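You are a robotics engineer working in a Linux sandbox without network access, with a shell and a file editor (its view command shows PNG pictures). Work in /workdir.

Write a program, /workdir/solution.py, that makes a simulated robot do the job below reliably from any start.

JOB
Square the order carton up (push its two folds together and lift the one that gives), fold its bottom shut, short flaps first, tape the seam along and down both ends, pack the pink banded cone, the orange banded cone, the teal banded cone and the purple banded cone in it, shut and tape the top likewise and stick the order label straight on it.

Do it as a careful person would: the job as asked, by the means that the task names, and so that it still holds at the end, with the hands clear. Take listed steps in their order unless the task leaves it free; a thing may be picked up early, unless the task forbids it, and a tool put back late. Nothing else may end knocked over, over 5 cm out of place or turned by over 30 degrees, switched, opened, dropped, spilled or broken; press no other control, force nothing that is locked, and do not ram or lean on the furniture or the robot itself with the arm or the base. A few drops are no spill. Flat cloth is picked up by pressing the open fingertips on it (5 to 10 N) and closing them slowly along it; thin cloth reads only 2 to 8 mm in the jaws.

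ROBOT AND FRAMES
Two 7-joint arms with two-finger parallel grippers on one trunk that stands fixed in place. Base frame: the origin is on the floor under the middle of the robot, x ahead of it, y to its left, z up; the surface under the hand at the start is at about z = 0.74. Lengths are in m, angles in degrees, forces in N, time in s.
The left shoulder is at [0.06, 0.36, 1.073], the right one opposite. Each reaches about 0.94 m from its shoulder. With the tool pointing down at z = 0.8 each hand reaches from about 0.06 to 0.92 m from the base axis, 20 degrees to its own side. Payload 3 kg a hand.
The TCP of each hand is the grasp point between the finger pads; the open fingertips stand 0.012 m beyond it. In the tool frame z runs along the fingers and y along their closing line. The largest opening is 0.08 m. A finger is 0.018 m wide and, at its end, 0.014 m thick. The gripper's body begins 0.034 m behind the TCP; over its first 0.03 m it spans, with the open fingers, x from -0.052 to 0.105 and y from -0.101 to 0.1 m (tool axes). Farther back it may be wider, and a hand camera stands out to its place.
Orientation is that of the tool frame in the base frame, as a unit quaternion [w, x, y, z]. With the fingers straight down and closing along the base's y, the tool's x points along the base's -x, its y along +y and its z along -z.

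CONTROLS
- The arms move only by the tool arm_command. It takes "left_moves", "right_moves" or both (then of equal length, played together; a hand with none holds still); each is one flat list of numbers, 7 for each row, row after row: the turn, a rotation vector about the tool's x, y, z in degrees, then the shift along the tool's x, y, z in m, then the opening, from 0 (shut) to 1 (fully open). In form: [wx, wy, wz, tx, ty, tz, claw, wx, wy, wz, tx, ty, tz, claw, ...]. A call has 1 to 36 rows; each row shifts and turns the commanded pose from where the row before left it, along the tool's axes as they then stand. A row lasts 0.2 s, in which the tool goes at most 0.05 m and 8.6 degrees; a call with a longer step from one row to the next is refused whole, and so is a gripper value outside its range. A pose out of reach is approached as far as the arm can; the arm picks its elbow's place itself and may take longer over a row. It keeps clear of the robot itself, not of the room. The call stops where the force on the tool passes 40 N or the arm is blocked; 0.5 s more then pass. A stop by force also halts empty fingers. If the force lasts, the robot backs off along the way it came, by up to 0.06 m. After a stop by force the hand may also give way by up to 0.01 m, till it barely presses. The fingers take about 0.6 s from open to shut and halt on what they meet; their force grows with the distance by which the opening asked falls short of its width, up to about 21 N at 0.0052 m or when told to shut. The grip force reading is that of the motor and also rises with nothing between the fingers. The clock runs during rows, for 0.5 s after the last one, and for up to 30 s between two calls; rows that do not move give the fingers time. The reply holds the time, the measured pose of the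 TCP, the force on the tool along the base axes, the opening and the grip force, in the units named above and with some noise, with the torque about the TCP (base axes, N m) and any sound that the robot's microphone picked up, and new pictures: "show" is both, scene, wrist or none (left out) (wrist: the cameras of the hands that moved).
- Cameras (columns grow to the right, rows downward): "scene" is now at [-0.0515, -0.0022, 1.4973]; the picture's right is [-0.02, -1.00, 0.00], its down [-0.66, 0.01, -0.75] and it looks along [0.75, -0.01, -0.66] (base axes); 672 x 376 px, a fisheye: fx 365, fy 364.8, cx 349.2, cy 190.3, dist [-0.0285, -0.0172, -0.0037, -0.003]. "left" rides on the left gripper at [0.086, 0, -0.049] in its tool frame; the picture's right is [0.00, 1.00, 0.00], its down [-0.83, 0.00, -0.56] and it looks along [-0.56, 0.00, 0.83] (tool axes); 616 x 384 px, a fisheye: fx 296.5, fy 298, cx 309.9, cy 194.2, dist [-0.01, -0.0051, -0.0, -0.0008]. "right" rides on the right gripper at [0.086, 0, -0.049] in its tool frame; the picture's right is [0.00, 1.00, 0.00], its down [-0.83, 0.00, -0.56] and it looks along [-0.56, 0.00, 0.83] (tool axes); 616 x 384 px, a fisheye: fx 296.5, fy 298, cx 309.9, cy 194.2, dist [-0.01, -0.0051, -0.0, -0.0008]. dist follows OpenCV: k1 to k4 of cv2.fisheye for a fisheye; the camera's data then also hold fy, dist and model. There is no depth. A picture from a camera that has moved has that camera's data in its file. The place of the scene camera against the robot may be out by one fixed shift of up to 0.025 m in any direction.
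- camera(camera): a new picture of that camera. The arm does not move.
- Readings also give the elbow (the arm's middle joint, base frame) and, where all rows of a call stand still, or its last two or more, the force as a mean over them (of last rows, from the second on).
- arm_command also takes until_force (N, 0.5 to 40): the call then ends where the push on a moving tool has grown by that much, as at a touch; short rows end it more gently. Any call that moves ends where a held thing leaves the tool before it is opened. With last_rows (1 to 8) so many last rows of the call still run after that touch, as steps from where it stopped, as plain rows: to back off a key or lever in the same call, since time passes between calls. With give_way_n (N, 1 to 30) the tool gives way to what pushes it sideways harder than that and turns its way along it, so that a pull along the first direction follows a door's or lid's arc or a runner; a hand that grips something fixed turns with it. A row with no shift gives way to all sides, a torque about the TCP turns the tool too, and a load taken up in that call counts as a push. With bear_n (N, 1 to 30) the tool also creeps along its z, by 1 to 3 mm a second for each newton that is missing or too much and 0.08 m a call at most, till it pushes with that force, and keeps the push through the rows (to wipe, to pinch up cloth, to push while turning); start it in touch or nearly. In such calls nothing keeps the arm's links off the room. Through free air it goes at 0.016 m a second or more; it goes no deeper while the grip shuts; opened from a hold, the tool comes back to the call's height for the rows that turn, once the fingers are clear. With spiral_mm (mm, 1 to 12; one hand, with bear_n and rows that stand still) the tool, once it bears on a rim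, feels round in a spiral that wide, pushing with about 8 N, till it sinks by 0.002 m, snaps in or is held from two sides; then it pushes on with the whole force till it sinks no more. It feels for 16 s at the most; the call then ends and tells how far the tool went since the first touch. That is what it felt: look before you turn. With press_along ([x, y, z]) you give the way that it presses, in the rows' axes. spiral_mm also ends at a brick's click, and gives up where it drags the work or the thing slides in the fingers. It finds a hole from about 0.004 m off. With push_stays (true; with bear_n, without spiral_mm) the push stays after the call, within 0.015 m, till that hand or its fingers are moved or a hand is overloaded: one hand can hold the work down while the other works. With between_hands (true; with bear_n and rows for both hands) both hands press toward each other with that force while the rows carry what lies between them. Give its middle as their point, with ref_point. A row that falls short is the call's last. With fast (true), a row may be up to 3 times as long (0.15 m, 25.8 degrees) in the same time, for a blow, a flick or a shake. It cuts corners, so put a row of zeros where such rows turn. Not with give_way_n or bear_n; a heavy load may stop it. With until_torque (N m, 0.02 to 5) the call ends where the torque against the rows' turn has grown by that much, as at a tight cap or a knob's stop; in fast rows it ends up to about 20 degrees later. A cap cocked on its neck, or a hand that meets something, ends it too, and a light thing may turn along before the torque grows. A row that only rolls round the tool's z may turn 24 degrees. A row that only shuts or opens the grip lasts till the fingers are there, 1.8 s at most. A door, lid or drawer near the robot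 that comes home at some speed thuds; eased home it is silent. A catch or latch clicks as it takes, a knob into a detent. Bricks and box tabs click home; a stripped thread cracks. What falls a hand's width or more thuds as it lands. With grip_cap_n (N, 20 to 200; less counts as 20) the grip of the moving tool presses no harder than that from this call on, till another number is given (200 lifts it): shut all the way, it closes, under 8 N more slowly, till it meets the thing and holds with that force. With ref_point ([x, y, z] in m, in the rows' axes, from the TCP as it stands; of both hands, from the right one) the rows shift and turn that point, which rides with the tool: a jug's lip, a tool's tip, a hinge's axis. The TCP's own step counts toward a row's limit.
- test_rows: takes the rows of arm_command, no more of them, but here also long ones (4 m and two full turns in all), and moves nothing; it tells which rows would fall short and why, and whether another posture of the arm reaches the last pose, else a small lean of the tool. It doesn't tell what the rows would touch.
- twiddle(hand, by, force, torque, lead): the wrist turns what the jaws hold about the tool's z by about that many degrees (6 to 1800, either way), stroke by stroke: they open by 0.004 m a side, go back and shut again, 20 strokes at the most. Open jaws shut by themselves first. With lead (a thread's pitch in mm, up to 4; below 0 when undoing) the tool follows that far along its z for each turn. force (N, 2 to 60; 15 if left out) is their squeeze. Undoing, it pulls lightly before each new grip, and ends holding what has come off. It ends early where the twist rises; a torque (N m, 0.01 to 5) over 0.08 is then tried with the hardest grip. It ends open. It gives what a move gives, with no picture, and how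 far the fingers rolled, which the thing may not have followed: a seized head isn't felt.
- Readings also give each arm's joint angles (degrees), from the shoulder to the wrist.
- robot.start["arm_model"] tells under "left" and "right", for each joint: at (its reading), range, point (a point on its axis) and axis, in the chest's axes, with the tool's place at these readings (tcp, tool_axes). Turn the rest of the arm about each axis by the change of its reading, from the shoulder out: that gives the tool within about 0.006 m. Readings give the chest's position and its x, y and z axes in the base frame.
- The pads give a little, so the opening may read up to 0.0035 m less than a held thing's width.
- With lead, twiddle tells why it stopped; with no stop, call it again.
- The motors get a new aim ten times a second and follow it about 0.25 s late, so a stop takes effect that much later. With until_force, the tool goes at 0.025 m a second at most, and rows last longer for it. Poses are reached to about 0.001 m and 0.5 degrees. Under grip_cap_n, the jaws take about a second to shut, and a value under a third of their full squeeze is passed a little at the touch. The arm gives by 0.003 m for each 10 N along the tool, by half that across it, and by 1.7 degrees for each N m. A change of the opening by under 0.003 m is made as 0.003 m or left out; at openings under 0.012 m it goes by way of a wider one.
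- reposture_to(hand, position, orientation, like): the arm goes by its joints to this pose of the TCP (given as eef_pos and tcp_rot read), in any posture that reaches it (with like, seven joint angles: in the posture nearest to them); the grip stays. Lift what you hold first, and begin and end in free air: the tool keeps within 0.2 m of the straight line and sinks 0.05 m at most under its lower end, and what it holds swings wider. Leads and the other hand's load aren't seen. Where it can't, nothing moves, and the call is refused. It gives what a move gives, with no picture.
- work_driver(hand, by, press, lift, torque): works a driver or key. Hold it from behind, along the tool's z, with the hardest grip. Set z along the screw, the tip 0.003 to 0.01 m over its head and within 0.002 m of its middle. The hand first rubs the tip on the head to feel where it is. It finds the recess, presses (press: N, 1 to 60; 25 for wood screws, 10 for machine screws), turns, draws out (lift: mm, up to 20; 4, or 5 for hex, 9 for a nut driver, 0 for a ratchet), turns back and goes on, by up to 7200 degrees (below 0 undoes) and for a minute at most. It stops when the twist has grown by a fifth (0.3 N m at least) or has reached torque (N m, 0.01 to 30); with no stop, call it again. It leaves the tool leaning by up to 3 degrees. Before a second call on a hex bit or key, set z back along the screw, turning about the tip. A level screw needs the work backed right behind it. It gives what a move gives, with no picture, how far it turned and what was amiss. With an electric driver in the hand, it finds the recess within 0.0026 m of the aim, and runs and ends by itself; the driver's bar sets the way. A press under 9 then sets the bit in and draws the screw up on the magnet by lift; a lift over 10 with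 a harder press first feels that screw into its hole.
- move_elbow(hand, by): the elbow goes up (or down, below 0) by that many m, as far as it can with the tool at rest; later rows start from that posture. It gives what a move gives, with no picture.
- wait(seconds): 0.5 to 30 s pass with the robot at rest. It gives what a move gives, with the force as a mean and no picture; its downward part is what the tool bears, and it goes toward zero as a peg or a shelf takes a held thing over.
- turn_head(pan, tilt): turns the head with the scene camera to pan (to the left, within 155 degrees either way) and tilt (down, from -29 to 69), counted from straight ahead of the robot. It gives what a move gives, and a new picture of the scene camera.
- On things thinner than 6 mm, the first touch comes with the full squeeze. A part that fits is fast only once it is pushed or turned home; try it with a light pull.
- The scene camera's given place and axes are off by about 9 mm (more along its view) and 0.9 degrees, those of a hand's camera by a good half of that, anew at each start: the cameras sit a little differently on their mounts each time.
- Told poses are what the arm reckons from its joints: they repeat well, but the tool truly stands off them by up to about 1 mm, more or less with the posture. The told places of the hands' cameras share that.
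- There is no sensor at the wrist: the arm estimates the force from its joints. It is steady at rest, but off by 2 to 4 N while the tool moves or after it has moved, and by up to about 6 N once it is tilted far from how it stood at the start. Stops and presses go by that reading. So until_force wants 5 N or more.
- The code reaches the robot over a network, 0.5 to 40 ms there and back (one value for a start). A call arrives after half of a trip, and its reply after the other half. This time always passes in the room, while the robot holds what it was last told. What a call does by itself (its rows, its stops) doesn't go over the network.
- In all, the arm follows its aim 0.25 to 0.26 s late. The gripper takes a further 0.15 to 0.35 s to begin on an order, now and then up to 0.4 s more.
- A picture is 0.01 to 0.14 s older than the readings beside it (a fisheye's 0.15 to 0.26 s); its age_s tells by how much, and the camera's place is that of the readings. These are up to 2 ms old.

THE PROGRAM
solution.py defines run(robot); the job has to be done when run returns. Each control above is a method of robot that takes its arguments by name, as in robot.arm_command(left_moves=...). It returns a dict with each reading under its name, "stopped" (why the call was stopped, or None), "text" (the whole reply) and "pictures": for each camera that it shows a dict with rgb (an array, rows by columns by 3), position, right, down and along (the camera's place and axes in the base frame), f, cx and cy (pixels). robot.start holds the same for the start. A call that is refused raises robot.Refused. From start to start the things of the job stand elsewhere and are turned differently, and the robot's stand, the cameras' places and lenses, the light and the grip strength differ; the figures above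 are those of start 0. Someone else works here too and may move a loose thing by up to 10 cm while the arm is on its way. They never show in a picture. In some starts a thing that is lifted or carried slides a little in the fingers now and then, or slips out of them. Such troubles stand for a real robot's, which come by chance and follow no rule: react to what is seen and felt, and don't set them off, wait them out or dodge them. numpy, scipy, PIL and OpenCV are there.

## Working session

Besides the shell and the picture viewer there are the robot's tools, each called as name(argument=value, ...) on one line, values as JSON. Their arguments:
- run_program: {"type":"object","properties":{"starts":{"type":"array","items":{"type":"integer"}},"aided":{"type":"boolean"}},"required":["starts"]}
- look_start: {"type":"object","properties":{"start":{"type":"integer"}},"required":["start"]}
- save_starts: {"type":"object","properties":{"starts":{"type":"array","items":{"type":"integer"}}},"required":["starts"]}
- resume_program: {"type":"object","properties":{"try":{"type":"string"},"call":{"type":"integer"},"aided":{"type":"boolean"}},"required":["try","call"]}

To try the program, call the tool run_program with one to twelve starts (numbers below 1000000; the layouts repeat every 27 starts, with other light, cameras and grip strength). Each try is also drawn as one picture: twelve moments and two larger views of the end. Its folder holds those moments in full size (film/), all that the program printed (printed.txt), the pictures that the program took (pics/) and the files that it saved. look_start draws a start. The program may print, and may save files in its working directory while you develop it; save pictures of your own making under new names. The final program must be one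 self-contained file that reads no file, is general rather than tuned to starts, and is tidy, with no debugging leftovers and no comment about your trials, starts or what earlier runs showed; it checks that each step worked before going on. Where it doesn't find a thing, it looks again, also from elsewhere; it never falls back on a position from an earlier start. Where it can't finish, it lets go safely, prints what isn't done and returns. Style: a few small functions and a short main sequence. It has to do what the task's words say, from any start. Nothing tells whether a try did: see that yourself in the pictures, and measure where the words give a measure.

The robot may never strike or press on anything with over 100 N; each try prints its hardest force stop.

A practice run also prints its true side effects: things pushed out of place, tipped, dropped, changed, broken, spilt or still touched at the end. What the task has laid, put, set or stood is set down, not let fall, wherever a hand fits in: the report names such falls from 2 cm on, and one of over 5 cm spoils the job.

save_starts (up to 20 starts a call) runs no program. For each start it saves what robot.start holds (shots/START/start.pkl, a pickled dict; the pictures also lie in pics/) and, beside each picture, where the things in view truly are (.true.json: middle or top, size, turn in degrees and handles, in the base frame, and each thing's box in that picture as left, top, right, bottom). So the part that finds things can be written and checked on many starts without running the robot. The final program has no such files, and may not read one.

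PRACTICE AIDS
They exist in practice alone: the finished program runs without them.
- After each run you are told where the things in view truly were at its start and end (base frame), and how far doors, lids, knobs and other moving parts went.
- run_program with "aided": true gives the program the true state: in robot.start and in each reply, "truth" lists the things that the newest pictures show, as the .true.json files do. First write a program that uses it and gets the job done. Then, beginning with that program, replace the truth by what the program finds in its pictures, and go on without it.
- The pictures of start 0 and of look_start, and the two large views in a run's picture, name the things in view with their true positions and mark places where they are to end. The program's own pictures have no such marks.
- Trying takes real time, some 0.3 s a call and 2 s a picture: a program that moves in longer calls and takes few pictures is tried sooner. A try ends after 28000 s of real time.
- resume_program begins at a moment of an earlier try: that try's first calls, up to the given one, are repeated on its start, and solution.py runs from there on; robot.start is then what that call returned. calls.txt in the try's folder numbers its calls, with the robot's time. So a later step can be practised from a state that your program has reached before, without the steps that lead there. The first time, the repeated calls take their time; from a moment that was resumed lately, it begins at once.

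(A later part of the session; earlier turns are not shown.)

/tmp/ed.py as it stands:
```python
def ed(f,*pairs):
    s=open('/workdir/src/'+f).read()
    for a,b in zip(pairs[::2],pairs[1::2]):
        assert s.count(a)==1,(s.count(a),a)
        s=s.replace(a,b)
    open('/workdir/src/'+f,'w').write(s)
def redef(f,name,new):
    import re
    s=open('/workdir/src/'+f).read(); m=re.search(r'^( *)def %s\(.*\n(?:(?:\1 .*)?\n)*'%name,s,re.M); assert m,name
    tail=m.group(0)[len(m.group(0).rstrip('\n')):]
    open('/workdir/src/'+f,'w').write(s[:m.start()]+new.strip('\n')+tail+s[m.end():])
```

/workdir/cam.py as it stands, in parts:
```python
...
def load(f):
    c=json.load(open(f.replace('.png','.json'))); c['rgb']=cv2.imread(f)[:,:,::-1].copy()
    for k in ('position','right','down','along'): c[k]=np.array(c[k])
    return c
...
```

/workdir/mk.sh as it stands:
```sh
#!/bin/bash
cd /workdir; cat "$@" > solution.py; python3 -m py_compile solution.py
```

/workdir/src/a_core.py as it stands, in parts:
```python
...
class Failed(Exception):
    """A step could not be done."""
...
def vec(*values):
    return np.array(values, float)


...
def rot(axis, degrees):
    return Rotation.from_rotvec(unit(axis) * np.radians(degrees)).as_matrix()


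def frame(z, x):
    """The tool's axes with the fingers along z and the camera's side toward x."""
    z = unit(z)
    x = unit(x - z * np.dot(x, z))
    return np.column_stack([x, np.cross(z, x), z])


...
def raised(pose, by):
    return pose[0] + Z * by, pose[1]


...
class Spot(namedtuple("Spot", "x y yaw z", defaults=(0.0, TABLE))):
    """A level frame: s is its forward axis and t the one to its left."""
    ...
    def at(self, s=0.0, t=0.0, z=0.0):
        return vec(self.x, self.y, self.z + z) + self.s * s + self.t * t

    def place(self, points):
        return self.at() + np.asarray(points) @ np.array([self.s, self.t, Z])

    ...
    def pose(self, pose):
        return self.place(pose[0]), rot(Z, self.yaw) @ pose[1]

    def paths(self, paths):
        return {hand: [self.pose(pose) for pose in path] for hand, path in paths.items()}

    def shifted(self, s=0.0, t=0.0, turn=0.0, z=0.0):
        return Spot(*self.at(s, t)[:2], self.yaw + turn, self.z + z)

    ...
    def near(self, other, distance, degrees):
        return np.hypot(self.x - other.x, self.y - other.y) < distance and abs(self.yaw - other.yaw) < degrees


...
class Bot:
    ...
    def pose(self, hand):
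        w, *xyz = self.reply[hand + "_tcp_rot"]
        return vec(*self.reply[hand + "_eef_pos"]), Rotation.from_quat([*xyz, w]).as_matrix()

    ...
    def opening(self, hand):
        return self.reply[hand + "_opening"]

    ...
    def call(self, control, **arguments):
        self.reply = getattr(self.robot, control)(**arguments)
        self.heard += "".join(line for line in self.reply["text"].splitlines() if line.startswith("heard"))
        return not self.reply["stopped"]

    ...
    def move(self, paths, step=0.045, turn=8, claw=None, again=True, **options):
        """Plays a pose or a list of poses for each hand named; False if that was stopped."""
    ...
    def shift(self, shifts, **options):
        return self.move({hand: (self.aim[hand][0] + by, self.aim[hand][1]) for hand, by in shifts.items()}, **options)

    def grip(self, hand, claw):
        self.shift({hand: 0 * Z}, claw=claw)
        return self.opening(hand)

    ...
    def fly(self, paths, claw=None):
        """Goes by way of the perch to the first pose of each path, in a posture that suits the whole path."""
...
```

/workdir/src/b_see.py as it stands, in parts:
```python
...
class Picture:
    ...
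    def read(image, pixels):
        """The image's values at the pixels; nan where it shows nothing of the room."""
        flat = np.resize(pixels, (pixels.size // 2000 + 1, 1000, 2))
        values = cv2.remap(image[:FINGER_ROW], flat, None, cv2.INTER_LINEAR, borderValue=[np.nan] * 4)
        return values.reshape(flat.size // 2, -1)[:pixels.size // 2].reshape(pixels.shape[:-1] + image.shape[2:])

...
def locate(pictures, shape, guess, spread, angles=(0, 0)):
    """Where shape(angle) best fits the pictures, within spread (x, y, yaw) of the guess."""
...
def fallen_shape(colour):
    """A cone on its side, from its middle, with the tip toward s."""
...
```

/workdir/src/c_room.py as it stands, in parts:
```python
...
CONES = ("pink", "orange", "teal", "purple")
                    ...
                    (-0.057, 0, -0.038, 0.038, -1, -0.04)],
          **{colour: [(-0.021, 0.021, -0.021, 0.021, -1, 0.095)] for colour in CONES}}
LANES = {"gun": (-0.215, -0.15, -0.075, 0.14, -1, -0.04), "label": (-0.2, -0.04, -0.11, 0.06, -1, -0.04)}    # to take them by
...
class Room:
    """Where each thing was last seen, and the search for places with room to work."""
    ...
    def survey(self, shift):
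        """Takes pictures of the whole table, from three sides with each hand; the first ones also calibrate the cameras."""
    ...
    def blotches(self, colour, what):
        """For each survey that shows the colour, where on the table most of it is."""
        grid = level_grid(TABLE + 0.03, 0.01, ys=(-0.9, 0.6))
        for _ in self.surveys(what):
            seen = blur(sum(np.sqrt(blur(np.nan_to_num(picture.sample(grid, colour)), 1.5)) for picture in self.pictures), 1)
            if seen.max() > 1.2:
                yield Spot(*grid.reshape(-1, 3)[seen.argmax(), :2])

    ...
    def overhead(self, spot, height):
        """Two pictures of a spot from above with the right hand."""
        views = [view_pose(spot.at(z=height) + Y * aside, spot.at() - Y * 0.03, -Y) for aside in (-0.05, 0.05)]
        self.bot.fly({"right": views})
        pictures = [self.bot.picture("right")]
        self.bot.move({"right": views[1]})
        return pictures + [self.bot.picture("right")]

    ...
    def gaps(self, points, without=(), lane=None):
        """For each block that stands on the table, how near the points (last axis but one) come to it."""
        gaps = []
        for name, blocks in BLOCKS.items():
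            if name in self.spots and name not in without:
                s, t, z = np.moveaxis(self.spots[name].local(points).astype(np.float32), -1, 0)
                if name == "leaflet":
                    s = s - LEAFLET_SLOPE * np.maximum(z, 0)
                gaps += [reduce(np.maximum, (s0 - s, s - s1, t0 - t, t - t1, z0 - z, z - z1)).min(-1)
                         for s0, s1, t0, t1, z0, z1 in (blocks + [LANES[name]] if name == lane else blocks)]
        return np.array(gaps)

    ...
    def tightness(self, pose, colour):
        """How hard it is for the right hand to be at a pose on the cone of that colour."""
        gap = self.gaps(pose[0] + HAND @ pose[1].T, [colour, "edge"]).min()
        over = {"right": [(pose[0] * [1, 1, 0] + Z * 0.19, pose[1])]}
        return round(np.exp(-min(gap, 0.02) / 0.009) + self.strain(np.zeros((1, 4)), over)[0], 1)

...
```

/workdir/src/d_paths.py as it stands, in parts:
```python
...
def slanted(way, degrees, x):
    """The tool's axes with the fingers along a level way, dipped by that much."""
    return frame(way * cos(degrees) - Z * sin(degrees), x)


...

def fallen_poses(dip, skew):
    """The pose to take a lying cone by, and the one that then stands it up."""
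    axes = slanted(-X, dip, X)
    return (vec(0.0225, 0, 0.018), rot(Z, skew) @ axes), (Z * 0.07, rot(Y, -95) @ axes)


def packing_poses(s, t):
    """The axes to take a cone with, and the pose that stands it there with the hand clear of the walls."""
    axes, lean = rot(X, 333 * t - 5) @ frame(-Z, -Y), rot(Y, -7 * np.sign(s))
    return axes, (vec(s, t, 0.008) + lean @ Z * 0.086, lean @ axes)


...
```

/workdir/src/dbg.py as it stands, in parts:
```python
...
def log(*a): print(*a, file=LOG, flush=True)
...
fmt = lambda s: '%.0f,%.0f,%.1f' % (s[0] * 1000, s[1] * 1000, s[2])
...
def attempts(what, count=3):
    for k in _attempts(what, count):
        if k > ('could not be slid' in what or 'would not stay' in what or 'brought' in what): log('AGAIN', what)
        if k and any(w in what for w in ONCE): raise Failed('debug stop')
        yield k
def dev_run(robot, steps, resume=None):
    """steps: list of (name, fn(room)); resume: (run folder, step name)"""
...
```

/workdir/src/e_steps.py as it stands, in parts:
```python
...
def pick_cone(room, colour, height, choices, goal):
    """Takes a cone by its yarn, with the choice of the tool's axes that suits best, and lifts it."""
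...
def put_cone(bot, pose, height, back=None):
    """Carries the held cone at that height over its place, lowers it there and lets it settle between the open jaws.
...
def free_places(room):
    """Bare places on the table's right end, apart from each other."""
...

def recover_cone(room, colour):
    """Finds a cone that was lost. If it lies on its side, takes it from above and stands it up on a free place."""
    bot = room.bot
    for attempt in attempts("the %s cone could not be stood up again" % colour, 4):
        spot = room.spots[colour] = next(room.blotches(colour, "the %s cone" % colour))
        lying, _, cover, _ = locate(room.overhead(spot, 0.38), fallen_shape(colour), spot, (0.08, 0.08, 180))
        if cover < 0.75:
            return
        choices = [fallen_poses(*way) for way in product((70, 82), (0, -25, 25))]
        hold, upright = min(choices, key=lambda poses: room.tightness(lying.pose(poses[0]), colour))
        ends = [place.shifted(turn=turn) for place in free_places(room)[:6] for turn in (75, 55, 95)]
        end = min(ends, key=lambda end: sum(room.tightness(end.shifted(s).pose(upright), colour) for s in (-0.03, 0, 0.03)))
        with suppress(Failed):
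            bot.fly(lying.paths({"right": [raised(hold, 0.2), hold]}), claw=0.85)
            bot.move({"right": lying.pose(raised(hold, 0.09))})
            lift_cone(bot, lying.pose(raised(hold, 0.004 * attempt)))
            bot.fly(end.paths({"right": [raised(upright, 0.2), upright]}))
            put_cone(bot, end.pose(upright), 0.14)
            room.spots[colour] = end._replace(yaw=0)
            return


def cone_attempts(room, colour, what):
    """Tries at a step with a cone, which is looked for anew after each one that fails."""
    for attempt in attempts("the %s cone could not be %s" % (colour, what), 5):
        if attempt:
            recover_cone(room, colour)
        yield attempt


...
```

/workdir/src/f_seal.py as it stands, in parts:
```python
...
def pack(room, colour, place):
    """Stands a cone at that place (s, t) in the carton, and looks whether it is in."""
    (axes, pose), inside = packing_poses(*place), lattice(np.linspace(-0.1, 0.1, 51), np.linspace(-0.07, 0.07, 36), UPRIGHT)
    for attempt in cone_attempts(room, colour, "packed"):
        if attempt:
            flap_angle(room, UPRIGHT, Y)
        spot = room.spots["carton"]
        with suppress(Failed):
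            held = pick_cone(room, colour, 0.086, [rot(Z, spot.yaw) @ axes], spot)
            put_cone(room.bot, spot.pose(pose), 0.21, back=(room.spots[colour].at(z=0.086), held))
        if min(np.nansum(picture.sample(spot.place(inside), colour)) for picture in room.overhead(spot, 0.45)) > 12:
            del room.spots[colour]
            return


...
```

```bash
cd /workdir && python3 - <<'E'
exec(open('/tmp/ed.py').read())
redef('d_paths.py', 'fallen_poses', '''
def fallen_pose(dip, skew, side=1):
    """The hand round a lying cone, with its camera toward the tip (side 1) or the foot (-1)."""
    return vec(0.0225, 0, 0.018), rot(Z, skew) @ slanted(-X, dip, X * side)
''')
ed('d_paths.py', '''def packing_poses(''', '''# The poses to take a lying cone by, each with the pose that then stands it up, or that only lays it down again.
RIGHTING = [(fallen_pose(dip, skew), (Z * 0.07, rot(Y, -95) @ fallen_pose(dip, 0)[1])) for dip in (70, 82) for skew in (0, -25, 25)]
SHIFTING = [(fallen_pose(dip, skew, side), fallen_pose(dip, 0, side))
            for skew in (0, -25, 25, -42, 42) for dip in (85, 68, 100) for side in (1, -1)]


def packing_poses(''')
redef('e_steps.py', 'recover_cone', '''
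def recover_cone(room, colour):
    """Finds a cone that was lost. If it lies on its side, takes it from above and stands it up on a free place.

    Where there is no room for that grasp, it is first laid in the open with another."""
    bot, misses = room.bot, 0
    for _ in attempts("the %s cone could not be stood up again" % colour, 6):
        spot = room.spots[colour] = next(room.blotches(colour, "the %s cone" % colour))
        lying, _, cover, _ = locate(room.overhead(spot, 0.38), fallen_shape(colour), spot, (0.08, 0.08, 180))
        if cover < 0.75:
            return
        choices = sorted((room.tightness(lying.pose(poses[0]), colour) + (0 if number < len(RIGHTING) else 0.4 - 0.25 * misses), number)
                         for number, poses in enumerate(RIGHTING + SHIFTING))
        number = choices[misses][1]
        hold, last = (RIGHTING + SHIFTING)[number]
        ends = [place.shifted(turn=turn) for place in free_places(room)[:6] for turn in (75, 55, 95)]
        end = min(ends, key=lambda end: sum(room.tightness(end.shifted(s).pose(last), colour) for s in (-0.03, 0, 0.03)))
        with suppress(Failed):
            misses += 1
            bot.fly(lying.paths({"right": [raised(hold, 0.2), hold]}), claw=0.85)
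            bot.move({"right": lying.pose(raised(hold, 0.09))})
            lift_cone(bot, lying.pose(raised(hold, 0.004 * min(misses - 1, 2))))
            misses = 0
            bot.fly(end.paths({"right": [raised(last, 0.2), last]}))
            put_cone(bot, end.pose(last), 0.14)
            room.spots[colour] = end._replace(yaw=0)
            if number < len(RIGHTING):
                return
''')
ed('c_room.py', '''          **{colour: [(-0.021''', '''          "open carton": [(-0.11, 0.11, -0.08, 0.08, -1, 0.123), (-0.135, 0.135, -0.14, 0.14, 0.135, 0.195)],
          **{colour: [(-0.021''')
ed('f_seal.py', '''        spot = room.spots["carton"]
        with suppress(Failed):
            held = pick''', '''        spot = room.spots["open carton"] = room.spots["carton"]
        with suppress(Failed):
            held = pick''', '''            del room.spots[colour]
''', '''            del room.spots[colour], room.spots["open carton"]
''')
E
cat > /tmp/t_cone.py <<'E'
def stress(room):
    bot = room.bot; rng = np.random.default_rng(int(abs(room.spots['label'].x) * 1e5))
    for n, colour in enumerate(sorted(CONES, key=lambda c: -room.spots[c].y)):
        lab = room.spots['label']
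        for _ in range(200):
            a = rng.uniform(-120, 120); way = rot(Z, lab.yaw + a) @ X
            p = lab.at(0.02) - way * rng.uniform(0.13, 0.17)
            if all(not room.spots[c].near(Spot(*p[:2]), 0.1, 999) for c in CONES if c != colour) and p[0] > room.spots['edge'].x + 0.12: break
        choices = [rot(Z, turn) @ frame(-Z, -X) for turn in (0, 30, -30, 60, -60, 90, -90)] + [rot(Z, turn) @ slanted(X, 62, -X) for turn in (25, 0, 50)] + [slanted(-X, 68, -X)]
        try:
            axes = pick_cone(room, colour, 0.075, choices, Spot(*p[:2]))
            d = rot(Z, rng.uniform(-100, 100)) @ way
            bot.move({'right': [(p + Z * 0.19, axes), (p + Z * 0.135, rot(np.cross(Z, d), 40) @ axes)]})
            bot.grip('right', 0.85); bot.call('wait', seconds=3)
        except Failed as e: log('PICK FAILED', e)
        log('DROPPED', colour, p, 'label', fmt(lab))
        try: recover_cone(room, colour); log('RECOVERED', colour, fmt(room.spots[colour]))
        except Failed as e: log('NOT RECOVERED', e)
_t = Room.tightness
_lift = lift_cone
def lift_cone(bot, pose):
    f = sys._getframe(1)
    if 'number' in f.f_locals: log('CHOICE', f.f_locals['number'], f.f_locals['choices'][:3], 'best righting', min(c for c in f.f_locals['choices'] if c[1] < 6))
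    return _lift(bot, pose)
STEPS = [('find', Room.find_all), ('stress', stress), ('see', lambda room: room.survey(vec(0, 0, 0))), ('end', let_go)]
def run(robot): dev_run(robot, STEPS)
E
./mk.sh src/[a-z]_*.py src/dbg.py /tmp/t_cone.py
```

```text
(no output)
```

run_program(starts=[3001,3004,3007], aided=true)

```text
start 3001: the program ran to its end; ended at 542 s after 354 calls; force stops 0; side effects: order cone was dropped, not set down; pink banded cone was let fall 6 cm into its place; picture: runs/109_start3001/film.png
truly, at the start (base frame, m): pink banded cone middle [0.603, -0.298, 0.787], turned -167.0 degrees; order carton inside top [0.559, 0.003, 0.818], turned -55.0 degrees; orange banded cone middle [0.528, -0.409, 0.787], turned 29.0 degrees; teal banded cone middle [0.474, -0.309, 0.787], turned -25.0 degrees; purple banded cone middle [0.708, -0.437, 0.787], turned -36.0 degrees; order label middle [0.716, -0.272, 0.815], turned -93.0 degrees; order carton left top flap middle [0.665, 0.113, 0.748], turned to 0.0 degrees (shut 90.0, open 0.0); order carton left wall middle [0.587, 0.059, 0.748], turned to 2.0 degrees (shut 90.0, open 0.0); order carton front top flap middle [0.685, 0.091, 0.742], turned to 0.0 degrees (shut 90.0, open 0.0); red tape gun middle [0.638, 0.273, 0.769], turned 2.0 degrees; order carton left bottom flap middle [0.509, 0.004, 0.748], turned to 0.0 degrees (shut 90.0, open 0.0); order carton front bottom flap middle [0.523, -0.022, 0.742], turned to 0.0 degrees (shut 90.0, open 0.0); order carton back top flap middle [0.771, -0.032, 0.751], turned to 0.0 degrees (shut 90.0, open 0.0); order carton back wall middle [0.69, -0.089, 0.751], turned to 178.0 degrees (shut 90.0, open 0.0); order carton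 back bottom flap middle [0.609, -0.145, 0.751], turned to 0.0 degrees (shut 90.0, open 0.0); order carton right bottom flap middle [0.629, -0.168, 0.744], turned to -0.0 degrees (shut 90.0, open 0.0)
truly, at the end (base frame, m): pink banded cone middle [0.599, -0.26, 0.787], turned -166.0 degrees; order carton inside top [0.56, 0.003, 0.818], turned -55.0 degrees; orange banded cone middle [0.652, -0.598, 0.787], turned -6.0 degrees; teal banded cone middle [0.445, -0.639, 0.787], turned -86.0 degrees; purple banded cone middle [0.579, -0.696, 0.787], turned -114.0 degrees; order label middle [0.716, -0.272, 0.815], turned -93.0 degrees; red tape gun middle [0.638, 0.273, 0.769], turned 2.0 degrees
truly, parts that move: order carton left top flap turns from 90 (shut) to 0 (open) degrees: 0 at the start, 0 to 0 on the way, 0 at the end; order carton left wall turns from 90 (shut) to 0 (open) degrees: 2 at the start, 2 to 2 on the way, 2 at the end; order carton front top flap turns from 90 (shut) to 0 (open) degrees: 0 at the start, 0 to 0 on the way, -0 at the end; order carton left bottom flap turns from 90 (shut) to 0 (open) degrees: 0 at the start, 0 to 0 on the way, 0 at the end; order carton front bottom flap turns from 90 (shut) to 0 (open) degrees: 0 at the start, 0 to 0 on the way, 0 at the end; order carton back top flap turns from 90 (shut) to 0 (open) degrees: 0 at the start, 0 to 0 on the way, 0 at the end; order carton back wall turns from 90 (shut) to 0 (open) degrees: 178 at the start, 178 to 178 on the way, 178 at the end; order carton back bottom flap turns from 90 (shut) to 0 (open) degrees: 0 at the start, 0 to 0 on the way, 0 at the end

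start 3004: the program ran to its end; ended at 800 s after 480 calls; force stops 0; side effects: none; picture: runs/109_start3004/film.png
truly, at the start (base frame, m): pink banded cone middle [0.88, -0.23, 0.787], turned 104.0 degrees; order carton inside top [0.584, 0.044, 0.818], turned -77.0 degrees; orange banded cone middle [0.635, -0.274, 0.787], turned -136.0 degrees; teal banded cone middle [0.554, -0.25, 0.787], turned -117.0 degrees; purple banded cone middle [0.653, -0.453, 0.787], turned -73.0 degrees; order label middle [0.783, -0.354, 0.815], turned -102.0 degrees; order carton left wall middle [0.631, 0.085, 0.748], turned to 2.0 degrees (shut 90.0, open 0.0); order carton left bottom flap middle [0.538, 0.065, 0.748], turned to 0.0 degrees (shut 90.0, open 0.0); order carton left top flap middle [0.723, 0.106, 0.748], turned to 0.0 degrees (shut 90.0, open 0.0); order carton front bottom flap middle [0.541, 0.034, 0.742], turned to 0.0 degrees (shut 90.0, open 0.0); order carton front top flap middle [0.734, 0.078, 0.742], turned to 0.0 degrees (shut 90.0, open 0.0); red tape gun middle [0.714, 0.268, 0.769], turned -1.0 degrees; order carton back wall middle [0.67, -0.09, 0.751], turned to 178.0 degrees (shut 90.0, open 0.0); order carton back bottom flap middle [0.574, -0.112, 0.751], turned to 0.0 degrees (shut 90.0, open 0.0); order carton back top flap middle [0.767, -0.068, 0.751], turned to 0.0 degrees (shut 90.0, open 0.0); label feeder middle [0.808, -0.359, 0.777], turned -102.0 degrees
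truly, at the end (base frame, m): pink banded cone middle [0.646, -0.598, 0.787], turned 165.0 degrees; order carton inside top [0.584, 0.044, 0.819], turned -77.0 degrees; orange banded cone middle [0.541, -0.768, 0.787], turned 1.0 degrees; teal banded cone middle [0.646, -0.729, 0.787], turned 1.0 degrees; purple banded cone middle [0.547, -0.64, 0.787], turned -71.0 degrees; order label middle [0.783, -0.354, 0.815], turned -102.0 degrees
truly, parts that move: order carton left wall turns from 90 (shut) to 0 (open) degrees: 2 at the start, 2 to 2 on the way, 2 at the end; order carton left bottom flap turns from 90 (shut) to 0 (open) degrees: 0 at the start, 0 to 0 on the way, 0 at the end; order carton left top flap turns from 90 (shut) to 0 (open) degrees: 0 at the start, 0 to 0 on the way, 0 at the end; order carton front bottom flap turns from 90 (shut) to 0 (open) degrees: 0 at the start, 0 to 0 on the way, -0 at the end; order carton front top flap turns from 90 (shut) to 0 (open) degrees: 0 at the start, 0 to 0 on the way, 0 at the end; order carton back wall turns from 90 (shut) to 0 (open) degrees: 178 at the start, 178 to 178 on the way, 178 at the end; order carton back bottom flap turns from 90 (shut) to 0 (open) degrees: 0 at the start, 0 to 0 on the way, 0 at the end; order carton back top flap turns from 90 (shut) to 0 (open) degrees: 0 at the start, 0 to 0.4 on the way, 0.4 at the end

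start 3007: the program ran to its end; ended at 938 s after 592 calls; force stops 1, the hardest at 40 N; side effects: order cone was dropped, not set down; purple banded cone was let fall 7 cm into its place; picture: runs/109_start3007/film.png
truly, at the start (base frame, m): pink banded cone middle [0.542, -0.283, 0.787], turned 2.0 degrees; order carton inside top [0.455, 0.2, 0.818], turned -79.0 degrees; orange banded cone middle [0.469, -0.262, 0.787], turned 142.0 degrees; teal banded cone middle [0.419, -0.171, 0.787], turned 25.0 degrees; purple banded cone middle [0.653, -0.239, 0.787], turned 153.0 degrees; order label middle [0.564, -0.107, 0.815], turned -87.0 degrees; order carton back top flap middle [0.634, 0.081, 0.751], turned to 0.0 degrees (shut 90.0, open 0.0); leaflet middle [0.865, 0.222, 0.873], turned -86.0 degrees; order carton front top flap middle [0.606, 0.229, 0.742], turned to 0.0 degrees (shut 90.0, open 0.0); order carton left top flap middle [0.597, 0.258, 0.748], turned to 0.0 degrees (shut 90.0, open 0.0); label feeder middle [0.59, -0.106, 0.777], turned -87.0 degrees; order carton back wall middle [0.537, 0.063, 0.751], turned to 178.0 degrees (shut 90.0, open 0.0); order carton left wall middle [0.503, 0.24, 0.748], turned to 2.0 degrees (shut 90.0, open 0.0); order carton back bottom flap middle [0.439, 0.045, 0.751], turned to 0.0 degrees (shut 90.0, open 0.0); order carton right bottom flap middle [0.449, 0.016, 0.744], turned to -0.0 degrees (shut 90.0, open 0.0); order carton front bottom flap middle [0.412, 0.192, 0.742], turned to 0.0 degrees (shut 90.0, open 0.0)
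truly, at the end (base frame, m): pink banded cone middle [0.41, -0.601, 0.787], turned 84.0 degrees; order carton inside top [0.456, 0.198, 0.822], turned -80.0 degrees; orange banded cone middle [0.575, -0.688, 0.787], turned 56.0 degrees; teal banded cone middle [0.633, -0.611, 0.787], turned 130.0 degrees; purple banded cone middle [0.641, -0.01, 0.766], turned 131.0 degrees; order label middle [0.564, -0.107, 0.815], turned -87.0 degrees; order carton left wall middle [0.504, 0.24, 0.753], turned to 2.0 degrees (shut 90.0, open 0.0); order carton left top flap middle [0.597, 0.257, 0.753], turned to 0.0 degrees (shut 90.0, open 0.0); order carton left bottom flap middle [0.411, 0.223, 0.753], turned to 0.1 degrees (shut 90.0, open 0.0); label feeder middle [0.59, -0.106, 0.777], turned -87.0 degrees; order carton front top flap middle [0.607, 0.229, 0.746], turned to 0.2 degrees (shut 90.0, open 0.0); order carton front bottom flap middle [0.412, 0.193, 0.745], turned to -0.0 degrees (shut 90.0, open 0.0)
truly, parts that move: order carton back top flap turns from 90 (shut) to 0 (open) degrees: 0 at the start, 0 to 0.5 on the way, 0.3 at the end; order carton front top flap turns from 90 (shut) to 0 (open) degrees: 0 at the start, 0 to 0.2 on the way, 0.2 at the end; order carton left top flap turns from 90 (shut) to 0 (open) degrees: 0 at the start, 0 to 0 on the way, 0 at the end; order carton back wall turns from 90 (shut) to 0 (open) degrees: 178 at the start, 178 to 178 on the way, 178 at the end; order carton left wall turns from 90 (shut) to 0 (open) degrees: 2 at the start, 2 to 2 on the way, 2 at the end; order carton back bottom flap turns from 90 (shut) to 0 (open) degrees: 0 at the start, 0 to 0 on the way, 0 at the end; order carton right bottom flap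 turns from 90 (shut) to 0 (open) degrees: -0 at the start, -0 to 0.3 on the way, 0.3 at the end; order carton front bottom flap turns from 90 (shut) to 0 (open) degrees: 0 at the start, 0 to 0 on the way, -0 at the end
```

```bash
cd /workdir && for r in runs/109_start*; do echo "== $r"; grep -E "DROPPED|RECOVERED|CHOICE|PICK|AGAIN|SHORT|swing|recover_cone \[|lift_cone.*STOP|REFUSED" $r/log.txt | sed 's/np.float64//g; s/np.float32//g' | cut -c1-170; done
```

```text
== runs/109_start3001
DROPPED pink [ 0.6073 -0.2265  0.74  ] label 716,-273,-2.7
  fit stress/recover_cone [14, 15] pink white 688,-240,99.3 a0 c0.47 s0.51 guess 610,-270,0.0
RECOVERED pink 610,-270,0.0
DROPPED teal [ 0.7141 -0.1452  0.74  ] label 716,-273,-2.7
  fit stress/recover_cone [23, 24] teal white 742,-132,156.6 a0 c0.98 s0.68 guess 720,-120,0.0
CHOICE 1 [((0.1), 1), ((0.1), 4), ((0.5), 12)] best righting ((0.1), 1)
[102 152] lift_cone/lift_cone | r 722,-123,765 e0,0,7 a0 F0,1,1 o68 STOP stopped in row 2 (right hand): the force on the tool changed by as muc
AGAIN the teal cone could not be stood up again
  fit stress/recover_cone [31, 32] teal white 743,-131,156.5 a0 c0.98 s0.68 guess 720,-120,0.0
CHOICE 4 [((0.1), 1), ((0.1), 4), ((0.25), 12)] best righting ((0.1), 1)
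[135 203] lift_cone/lift_cone | r 722,-122,764 e0,0,2 a0 F0,0,1 o68 STOP stopped in row 2 (right hand): the force on the tool changed by as muc
AGAIN the teal cone could not be stood up again
  fit stress/recover_cone [39, 40] teal white 743,-131,156.5 a0 c0.99 s0.68 guess 720,-120,0.0
CHOICE 15 [((2.7755575615628914e-17), 12), ((2.7755575615628914e-17), 14), ((2.7755575615628914e-17), 15)] best righting ((0.1), 1)
AGAIN the teal cone could not be stood up again
  fit stress/recover_cone [47, 48] teal white 527,-604,79.0 a0 c0.98 s0.70 guess 530,-570,0.0
CHOICE 0 [((0.1), 0), ((0.1), 1), ((0.1), 2)] best righting ((0.1), 0)
REFUSED recover_cone/fly reposture_to it found no way there; nothing moved
RECOVERED teal 445,-640,0.0
DROPPED orange [ 0.6193 -0.3743  0.74  ] label 716,-273,-2.7
  fit stress/recover_cone [56, 57] orange white 554,-372,148.8 a0 c0.81 s0.70 guess 540,-360,0.0
CHOICE 2 [((0.1), 2), ((0.1), 5), ((0.5), 18)] best righting ((0.1), 2)
RECOVERED orange 655,-600,0.0
DROPPED purple [ 0.697  -0.4186  0.74  ] label 716,-273,-2.7
  fit stress/recover_cone [65, 66] purple white 649,-443,165.4 a0 c0.90 s0.66 guess 630,-430,0.0
CHOICE 2 [((0.1), 2), ((0.1), 5), ((0.2), 0)] best righting ((0.1), 2)
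RECOVERED purple 585,-700,0.0
== runs/109_start3004
  SHORT stress right  row 7 (row 7: the arm is stretched; short by 0.006 m and 4.0 degrees)
  SHORT stress right  row 1 (row 1: the arm is stretched; short by 0.005 m and 4.0 degrees)
DROPPED pink [ 0.8251 -0.2189  0.74  ] label 783,-353,-12.0
  SHORT fly/clear right  row 2 (row 2: the arm is stretched; short by 0.042 m and 0.0 degrees)
  fit stress/recover_cone [14, 15] pink white 842,-211,3.7 a0 c0.96 s0.71 guess 820,-210,0.0
CHOICE 34 [((0.8), 34), ((1.0), 22), ((1.2000000000000002), 23)] best righting ((11.6), 4)
  SHORT lift_cone/lift_cone right  row 2 (row 2: joint 1, 2 at its end (1 is at the shoulder); short by 0.012 m and 0.0 degrees)
  SHORT lift_cone/lift_cone right  row 1 (row 1: joint 1, 2 at its end (1 is at the shoulder); short by 0.008 m and 0.0 degrees)
  SHORT fly/clear right  row 4 (row 4: joint 1 at its end (1 is at the shoulder); short by 0.031 m and 0.0 degrees)
AGAIN the pink cone could not be stood up again
  fit stress/recover_cone [22, 23] pink white 536,-611,71.9 a0 c0.98 s0.67 guess 540,-580,0.0
CHOICE 0 [((0.1), 0), ((0.1), 1), ((0.1), 2)] best righting ((0.1), 0)
RECOVERED pink 645,-600,0.0
DROPPED teal [ 0.7881 -0.4975  0.74  ] label 783,-353,-12.0
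  SHORT overhead/fly right  row 9 (row 9: the arm is stretched; short by 0.029 m and 0.0 degrees)
  SHORT overhead/fly right  row 1 (row 1: the arm is stretched; short by 0.037 m and 0.0 degrees)
  SHORT recover_cone/overhead right  row 1 (row 1: the arm is stretched; short by 0.042 m and 7.0 degrees)
  SHORT recover_cone/overhead right  row 1 (row 1: the arm is stretched; short by 0.041 m and 7.0 degrees)
  fit stress/recover_cone [31, 32] teal white 836,-592,-66.8 a0 c0.98 s0.72 guess 830,-580,0.0
  SHORT fly/clear right  row 1 (row 1: the arm is stretched; short by 0.023 m and 0.0 degrees)
CHOICE 34 [((0.7), 34), ((0.7), 35), ((0.8), 22)] best righting ((4.7), 4)
  SHORT fly/clear right  row 5 (row 5: the arm is stretched; short by 0.042 m and 0.0 degrees)
AGAIN the teal cone could not be stood up again
  fit stress/recover_cone [39, 40] teal white 539,-796,73.0 a0 c0.97 s0.69 guess 540,-760,0.0
CHOICE 0 [((0.1), 0), ((0.1), 1), ((0.1), 2)] best righting ((0.1), 0)
RECOVERED teal 645,-730,0.0
DROPPED orange [ 0.7746 -0.201   0.74  ] label 783,-353,-12.0
  SHORT fly/clear right  row 6 (row 6: the arm is stretched; short by 0.038 m and 0.0 degrees)
  fit stress/recover_cone [48, 49] orange white 775,-242,-76.3 a0 c0.94 s0.69 guess 770,-220,0.0
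CHOICE 10 [((1.4), 10), ((1.4), 16), ((2.1), 11)] best righting ((10.8), 3)
AGAIN the orange cone could not be stood up again
  SHORT overhead/fly right  row 9 (row 9: the arm is stretched; short by 0.035 m and 0.0 degrees)
  SHORT overhead/fly right  row 1 (row 1: the arm is stretched; short by 0.034 m and 1.0 degrees)
  fit stress/recover_cone [56, 57] orange white 756,-600,56.1 a0 c0.98 s0.65 guess 760,-570,0.0
  SHORT fly/clear right  row 3 (row 3: joint 4 at its end (1 is at the shoulder); short by 0.021 m and 0.0 degrees)
  SHORT fly/clear right  row 1 (row 1: joint 4 at its end (1 is at the shoulder); short by 0.042 m and 0.0 degrees)
CHOICE 3 [((0.1), 3), ((0.2), 0), ((0.2), 4)] best righting ((0.1), 3)
RECOVERED orange 545,-770,0.0
DROPPED purple [ 0.6515 -0.3792  0.74  ] label 783,-353,-12.0
  fit stress/recover_cone [65, 66] purple white 665,-306,50.6 a0 c0.95 s0.67 guess 670,-290,0.0
CHOICE 27 [((0.8), 27), ((0.9), 16), ((0.9), 25)] best righting ((1.4), 4)
[368 630] lift_cone/lift_cone | r 679,-289,788 e0,0,29 a0 F-2,-1,-1 o68 !q7,47,0,88,-1,67,-1 STOP stopped in row 2 (right hand): the force on the tool changed by as muc
AGAIN the purple cone could not be stood up again
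  fit stress/recover_cone [73, 74] purple white 665,-307,50.4 a0 c0.95 s0.67 guess 670,-290,0.0
CHOICE 25 [((0.65), 16), ((0.65), 25), ((0.65), 27)] best righting ((1.4), 4)
AGAIN the purple cone could not be stood up again
  SHORT overhead/fly right  row 9 (row 9: the arm is stretched; short by 0.04 m and 0.0 degrees)
  SHORT overhead/fly right  row 1 (row 1: the arm is stretched; short by 0.039 m and 0.0 degrees)
  fit stress/recover_cone [81, 82] purple white 751,-617,62.4 a0 c0.93 s0.67 guess 750,-590,0.0
  SHORT fly/clear right  row 3 (row 3: joint 4 at its end (1 is at the shoulder); short by 0.022 m and 0.0 degrees)
  SHORT fly/clear right  row 1 (row 1: joint 4 at its end (1 is at the shoulder); short by 0.043 m and 0.0 degrees)
CHOICE 0 [((0.1), 0), ((0.1), 4), ((0.3), 1)] best righting ((0.1), 0)
REFUSED recover_cone/fly reposture_to it found no way there; nothing moved
RECOVERED purple 545,-640,0.0
== runs/109_start3007
  SHORT stress right  row 13 (row 13: the arm is stretched; short by 0.005 m and 4.0 degrees)
  SHORT stress right  row 1 (row 1: the arm is stretched; short by 0.005 m and 4.0 degrees)
DROPPED teal [0.6576 0.0386 0.74  ] label 564,-109,2.6
  SHORT fly/clear right  row 2 (row 2: the arm is stretched; short by 0.032 m and 0.0 degrees)
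  fit stress/recover_cone [14, 15] teal white 703,15,-18.6 a0 c0.97 s0.69 guess 690,20,0.0
CHOICE 22 [((0.5), 22), ((0.5), 34), ((0.6000000000000001), 7)] best righting ((0.7), 3)
AGAIN the teal cone could not be stood up again
  fit stress/recover_cone [22, 23] teal white 516,-610,69.2 a0 c0.98 s0.70 guess 520,-580,0.0
CHOICE 0 [((0.1), 0), ((0.1), 1), ((0.1), 2)] best righting ((0.1), 0)
AGAIN the teal cone could not be stood up again
  fit stress/recover_cone [30, 31] teal white 634,-617,75.0 a0 c0.12 s0.46 guess 620,-590,0.0
RECOVERED teal 620,-590,0.0
DROPPED purple [0.6243 0.0209 0.74  ] label 564,-109,2.6
  fit stress/recover_cone [39, 40] purple white 644,-17,-159.4 a0 c0.91 s0.69 guess 670,-10,0.0
CHOICE 34 [((1.7999999999999998), 34), ((2.1), 35), ((4.9), 22)] best righting ((10.8), 5)
[185 299] lift_cone/lift_cone | r 623,-25,778 e0,0,20 a0 F0,0,0 o68 !q32,46,0,93,-7,50,-26 STOP stopped in row 2 (right hand): the force on the tool changed by as muc
AGAIN the purple cone could not be stood up again
  fit stress/recover_cone [47, 48] purple white 644,-18,-158.6 a0 c0.92 s0.70 guess 670,-10,0.0
CHOICE 35 [((1.4500000000000002), 34), ((1.85), 35), ((4.25), 22)] best righting ((10.8), 5)
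[218 355] lift_cone/lift_cone | r 628,-26,779 e5,0,17 a1 F0,1,0 o68 !q163,-79,-110,87,-77,80,-177 STOP stopped in row 2 (right hand): the force on the tool changed by as 
AGAIN the purple cone could not be stood up again
  SHORT fly/clear right  row 8 (row 8: joint 1 at its end (1 is at the shoulder); short by 0.033 m and 0.0 degrees)
  fit stress/recover_cone [55, 56] purple white 644,-17,-159.6 a0 c0.78 s0.70 guess 670,-10,0.0
CHOICE 22 [((1.4), 34), ((1.6), 35), ((4.5), 22)] best righting ((11.1), 5)
[252 404] lift_cone/lift_cone | r 624,-24,826 e1,1,60 a0 F-1,0,1 o68 !q31,42,1,93,-4,56,-11 STOP stopped in row 1 (right hand): the force on the tool changed by as muc
AGAIN the purple cone could not be stood up again
  fit stress/recover_cone [63, 64] purple white 644,-17,-159.1 a0 c0.90 s0.69 guess 670,-10,0.0
CHOICE 23 [((1.0499999999999998), 34), ((1.35), 35), ((3.9499999999999997), 22)] best righting ((10.8), 5)
[285 454] lift_cone/lift_cone | r 624,-25,826 e1,0,60 a0 F-1,1,1 o68 !q30,42,2,93,-5,56,-191 STOP stopped in row 1 (right hand): the force on the tool changed by as muc
AGAIN the purple cone could not be stood up again
  fit stress/recover_cone [71, 72] purple white 644,-17,-158.7 a0 c0.91 s0.70 guess 670,-10,0.0
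CHOICE 30 [((0.7000000000000001), 34), ((1.1), 35), ((3.4999999999999996), 22)] best righting ((10.8), 5)
[318 507] lift_cone/lift_cone | r 623,-25,782 e0,0,15 a0 F0,-1,2 o68 !q30,41,1,105,4,29,-36 STOP stopped in row 2 (right hand): the force on the tool changed by as muc
AGAIN the purple cone could not be stood up again
  fit stress/recover_cone [79, 80] purple white 642,-12,-157.4 a0 c0.91 s0.66 guess 670,0,0.0
CHOICE 30 [((0.65), 34), ((0.85), 35), ((2.05), 22)] best righting ((10.8), 5)
[351 557] lift_cone/lift_cone | r 621,-20,782 e0,0,15 a0 F-1,1,1 o68 !q30,42,1,105,4,30,-37 STOP stopped in row 2 (right hand): the force on the tool passed its limit 
NOT RECOVERED the purple cone could not be stood up again
DROPPED orange [0.5375 0.0493 0.74  ] label 564,-109,2.6
  fit stress/recover_cone [88, 89] orange white 509,38,-150.5 a0 c0.95 s0.62 guess 530,50,0.0
CHOICE 4 [((0.3), 4), ((0.5), 1), ((0.5), 26)] best righting ((0.3), 4)
[396 630] lift_cone/lift_cone | r 489,27,764 e0,0,6 a0 F1,0,2 o67 STOP stopped in row 2 (right hand): the force on the tool changed by as muc
AGAIN the orange cone could not be stood up again
  fit stress/recover_cone [96, 97] orange white 509,38,-150.6 a0 c0.94 s0.62 guess 530,50,0.0
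CHOICE 25 [((0.25), 24), ((0.25), 25), ((0.25), 26)] best righting ((0.3), 4)
[429 681] lift_cone/lift_cone | r 489,28,764 e0,0,2 a0 F0,0,1 o67 STOP stopped in row 2 (right hand): the force on the tool changed by as muc
AGAIN the orange cone could not be stood up again
  fit stress/recover_cone [104, 105] orange white 510,35,-153.7 a0 c0.93 s0.62 guess 530,50,0.0
CHOICE 26 [((2.7755575615628914e-17), 24), ((2.7755575615628914e-17), 25), ((2.7755575615628914e-17), 26)] best righting ((0.3), 4)
AGAIN the orange cone could not be stood up again
  fit stress/recover_cone [112, 113] orange white 398,-622,69.3 a0 c0.96 s0.69 guess 400,-600,0.0
CHOICE 0 [((0.1), 0), ((0.1), 1), ((0.1), 2)] best righting ((0.1), 0)
RECOVERED orange 575,-690,0.0
DROPPED pink [ 0.5003 -0.2478  0.74  ] label 564,-109,2.6
  fit stress/recover_cone [121, 122] pink white 513,-253,-17.1 a0 c0.97 s0.68 guess 530,-260,0.0
CHOICE 1 [((0.3), 1), ((0.5), 4), ((0.5), 24)] best righting ((0.3), 1)
RECOVERED pink 405,-600,0.0
```

```bash
cd /workdir && python3 - <<'E'
exec(open('/tmp/ed.py').read())
ed('d_paths.py', '''# The poses to take a lying cone by, each with the pose that then stands it up, or that only lays it down again.
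RIGHTING = [(fallen_pose(dip, skew), (Z * 0.07, rot(Y, -95) @ fallen_pose(dip, 0)[1])) for dip in (70, 82) for skew in (0, -25, 25)]
SHIFTING = [(fallen_pose(dip, skew, side), fallen_pose(dip, 0, side))
            for skew in (0, -25, 25, -42, 42) for dip in (85, 68, 100) for side in (1, -1)]
''', '''def fallen_ways():
    """Ways with a lying cone: the pose to take it by, the pose to put it down by, and whether that stands it up."""
    righting = [(fallen_pose(dip, skew), (Z * 0.07, rot(Y, -95) @ fallen_pose(dip, 0)[1]), True)
                for dip, skew in product((70, 82), (0, -25, 25))]
    return righting + [(fallen_pose(dip, skew, side), fallen_pose(dip, 0, side), False)
                       for skew, dip, side in product((0, -25, 25, -42, 42), (85, 68, 100), (1, -1))]
''')
redef('e_steps.py', 'recover_cone', '''
def recover_cone(room, colour):
    """Finds a cone that was lost. If it lies on its side, takes it from above and stands it up on a free place.

    Where there is no room for that grasp, it is first laid in the open with another."""
    bot, ways = room.bot, fallen_ways()
    for _ in attempts("the %s cone could not be stood up again" % colour, 6):
        spot = room.spots[colour] = next(room.blotches(colour, "the %s cone" % colour))
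        lying, _, cover, _ = locate(room.overhead(spot, 0.38), fallen_shape(colour), spot, (0.08, 0.08, 180))
        if cover < 0.75:
            return
        hold, last, stands = ways.pop(np.argmin([room.tightness(lying.pose(way[0]), colour) - 0.4 * way[2] for way in ways]))
        ends = [place.shifted(turn=turn) for place in free_places(room)[:6] for turn in (75, 55, 95)]
        end = min(ends, key=lambda end: sum(room.tightness(end.shifted(s).pose(last), colour) for s in (-0.03, 0, 0.03)))
        with suppress(Failed):
            bot.fly(lying.paths({"right": [raised(hold, 0.2), hold]}), claw=0.85)
            bot.move({"right": lying.pose(raised(hold, 0.09))})
            lift_cone(bot, lying.pose(hold))
            bot.fly(end.paths({"right": [raised(last, 0.2), last]}))
            put_cone(bot, end.pose(last), 0.14)
            room.spots[colour] = end._replace(yaw=0)
            if stands:
                return
''')
redef('e_steps.py', 'lift_cone', '''
def lift_cone(bot, pose):
    """Lowers the open jaws to the pose, or onto the flat carton if the cone lies on that, and lifts the cone."""
    if not bot.move({"right": pose}, until_force=7):
        bot.shift({"right": Z * 0.003})
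    if not (bot.pose("right")[0][2] < pose[0][2] + 0.015 and 0.025 < bot.grip("right", 0) < 0.045
            and bot.shift({"right": Z * 0.115}) and bot.opening("right") > 0.025):
        bot.grip("right", 0.85)
        raise Failed("the cone could not be taken")
''')
E
sed -i "s/^    if 'number' in f.f_locals: log.*/    if 'stands' in f.f_locals: log('CHOICE', f.f_locals['stands'], f.f_locals['room'].tightness(pose, f.f_locals['colour']))/" /tmp/t_cone.py
./mk.sh src/[a-z]_*.py src/dbg.py /tmp/t_cone.py; sed -n 1,400p runs/101_start3006/log.txt | grep -n -B12 -A14 "tape_on_top.*False" | cut -c1-200
```

```text
347-[712 1224] along_wall/roll | l 796,129,940 e5,5,1 a3 F12,0,-4 o24 T1.68 O24.1 
348-[713 1225] along_wall/roll | l 796,129,939 e5,4,1 a2 F11,0,-4 o25 T1.62 O24.8 
349-[714 1228] run_tape/roll | l 754,114,976 e5,4,2 a2 F10,4,-3 o26 T1.48 O25.5  heard: rip
350-[715 1229] run_tape/roll | l 741,112,985 e6,6,3 a2 F14,3,1 o26 T1.49 O25.5  heard: snap
351-[716 1231] run_tape/roll | l 773,119,974 e1,1,-1 a0 F-1,-2,-3 o24 T0.42 O23.5 
352-[717 1236] run_tape/roll | l 501,176,1105 e1,1,-1 a1 F1,-1,-3 o22 T0.35 O21.8 
353-  slip -0.4 mm 9.2 deg grip 43.0
354-[723 1248] return_gun/put_gun | l 618,309,880 e0,0,0 a0 F0,-2,-6 o22 
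355-[724 1251] return_gun/put_gun | l 618,309,772 e0,0,1 a0 F2,-2,-4 o22 
356-[725 1252] return_gun/put_gun | l 618,310,771 e0,1,0 a0 F1,-1,-1 o64 
357-[726 1254] return_gun/put_gun | l 618,309,872 e-1,0,1 a0 F0,-3,-4 o64 
358-  fit seal/look [102, 103] card 544,42,19.1 a90 c0.91 s0.50 guess 547,43,18.4
359:  taped seal/tape_on_top [102, 103] False 000000260000
360-AGAIN the seam could not be taped
361-  fit bring/look [104, 105] card 543,42,18.4 a-4 c0.96 s0.49 guess 544,42,19.1
362-  plan seal/bring 549,44,16.9 cost 0.23 here 0.31
363-[747 1293] seal/fold_long | l 518,114,913 e-1,0,0 a0 F0,-1,1 o80 | r 567,-30,914 e0,-1,1 a0 F2,1,2 o80 
364-[748 1296] seal/fold_long | l 528,89,878 e0,-1,4 a0 F1,-1,10 o80 | r 558,-5,878 e0,0,4 a0 F3,2,9 o80 
365-[749 1297] seal/fold_long | l 528,88,880 e1,-2,8 a1 F6,-6,16 o80 | r 557,-1,885 e0,0,3 a0 F2,1,4 o80 
366-[750 1300] seal/fold_long | r 590,51,884 e0,-1,2 a0 F4,-1,3 o80 
367-[751 1301] bear_down/press | r 590,51,880 e0,-1,4 a0 F1,-3,11 o80 
368-[752 1302] bear_down/press | r 590,51,879 e0,-1,8 a0 F-2,-5,19 o80 
369-[753 1302] bear_down/press | r 590,51,879 e0,-1,10 a0 F-4,-6,23 o80 
370-[754 1303] bear_down/press | r 590,51,879 e0,-1,11 a0 F-4,-6,23 o80 
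371-[755 1304] bear_down/press | r 590,51,879 e0,-1,11 a0 F-5,-7,25 o80 
372-[756 1306] seal/fold_long | l 493,192,1001 e0,0,1 a0 F1,-1,-1 o80 
373-  fit seal/look [106, 107] card 546,45,19.8 a90 c0.78 s0.50 guess 543,42,18.4
```

```bash
cd /workdir && python3 - <<'E'
import pickle,glob
from PIL import Image
im=Image.new('RGB',(1232,768))
fs=[glob.glob('runs/101_start3006/p%03d_*.pkl'%n)[0] for n in (102,103)]
print(sorted(glob.glob('runs/101_start3006/tape*.pkl')))
last=int(sorted(glob.glob('runs/101_start3006/tape*.pkl'))[-3][-7:-4])
fs+=[glob.glob('runs/101_start3006/p%03d_*.pkl'%n)[0] for n in (last,last+1)]
for i,f in enumerate(fs): im.paste(Image.fromarray(pickle.load(open(f,'rb'))['data']['rgb']),(616*(i%2),384*(i//2)))
im.save('v/a.png')
E
sed -n 328,347p runs/101_start3006/log.txt | cut -c1-140; grep "taped" runs/101_start3006/log.txt
```

```text
['runs/101_start3006/tape038.pkl', 'runs/101_start3006/tape040.pkl', 'runs/101_start3006/tape041.pkl', 'runs/101_start3006/tape102.pkl', 'runs/101_start3006/tape111.pkl', 'runs/101_start3006/tape113.pkl', 'runs/101_start3006/tape114.pkl']
[693 1194] onto_top/press | l 413,-2,1056 e1,0,0 a0 F0,0,0 o22 
[694 1195] onto_top/press | l 413,-2,1055 e1,0,2 a1 F-1,0,5 o22 
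[695 1196] run_tape/roll | l 421,0,1051 e1,0,1 a1 F-1,0,5 o22 T0.58 O21.8 
[696 1198] seal/run_tape | r 568,-20,901 e0,-1,1 a0 F2,3,0 o80 
[697 1198] seal/run_tape | r 568,-20,881 e0,-1,1 a0 F3,1,2 o80 
[698 1199] bear_down/press | r 568,-20,880 e0,-1,6 a0 F-1,0,15 o80 
[699 1200] bear_down/press | r 568,-20,880 e0,-1,9 a0 F-2,-1,20 o80 
[700 1201] bear_down/press | r 568,-20,880 e0,-1,10 a0 F-3,-1,22 o80 
[701 1202] bear_down/press | r 568,-20,880 e0,-1,11 a0 F-4,-1,24 o80 
[703 1210] run_tape/roll | l 692,91,1052 e1,1,0 a1 F0,-4,-1 o22 T0.57 O21.8 
[703 1210] run_tape/roll | l 692,91,1052 e1,1,0 a1 F0,-4,-1 o22 T0.57 O21.8 
[704 1217] run_tape/roll | l 801,128,976 e1,1,0 a0 F0,-1,-3 o22 T0.46 O21.8 
[705 1218] along_wall/roll | l 794,127,977 e3,3,1 a1 F4,0,-3 o22 T1.11 O21.8 
[706 1218] along_wall/roll | l 795,128,977 e3,3,1 a2 F7,2,-5 o22 T1.33 O22.1 
[707 1219] along_wall/roll | l 795,128,978 e3,3,1 a2 F9,1,-4 o22 T1.34 O22.4 
[708 1220] along_wall/roll | l 796,128,960 e5,4,2 a2 F9,2,-2 o22 T1.37 O22.4 
[709 1221] along_wall/roll | l 796,128,959 e5,4,1 a2 F10,0,-2 o23 T1.72 O23.1 
[710 1222] along_wall/roll | l 796,128,959 e4,4,1 a3 F10,0,-3 o24 T1.62 O23.5 
[711 1223] along_wall/roll | l 797,129,940 e6,5,2 a2 F13,2,-2 o24 T1.63 O23.8 
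[712 1224] along_wall/roll | l 796,129,940 e5,5,1 a3 F12,0,-4 o24 T1.68 O24.1 
  taped seal/tape_on_top [38, 39] True 999999999999
  taped seal/tape_down_end [40] True 999
  taped seal/tape_down_end [41] True 999
  taped seal/tape_on_top [102, 103] False 000000260000
AGAIN the seam could not be taped
  taped seal/tape_on_top [111, 112] True 999999999999
  taped seal/tape_down_end [113] True 999
  taped seal/tape_down_end [114] True 999
```

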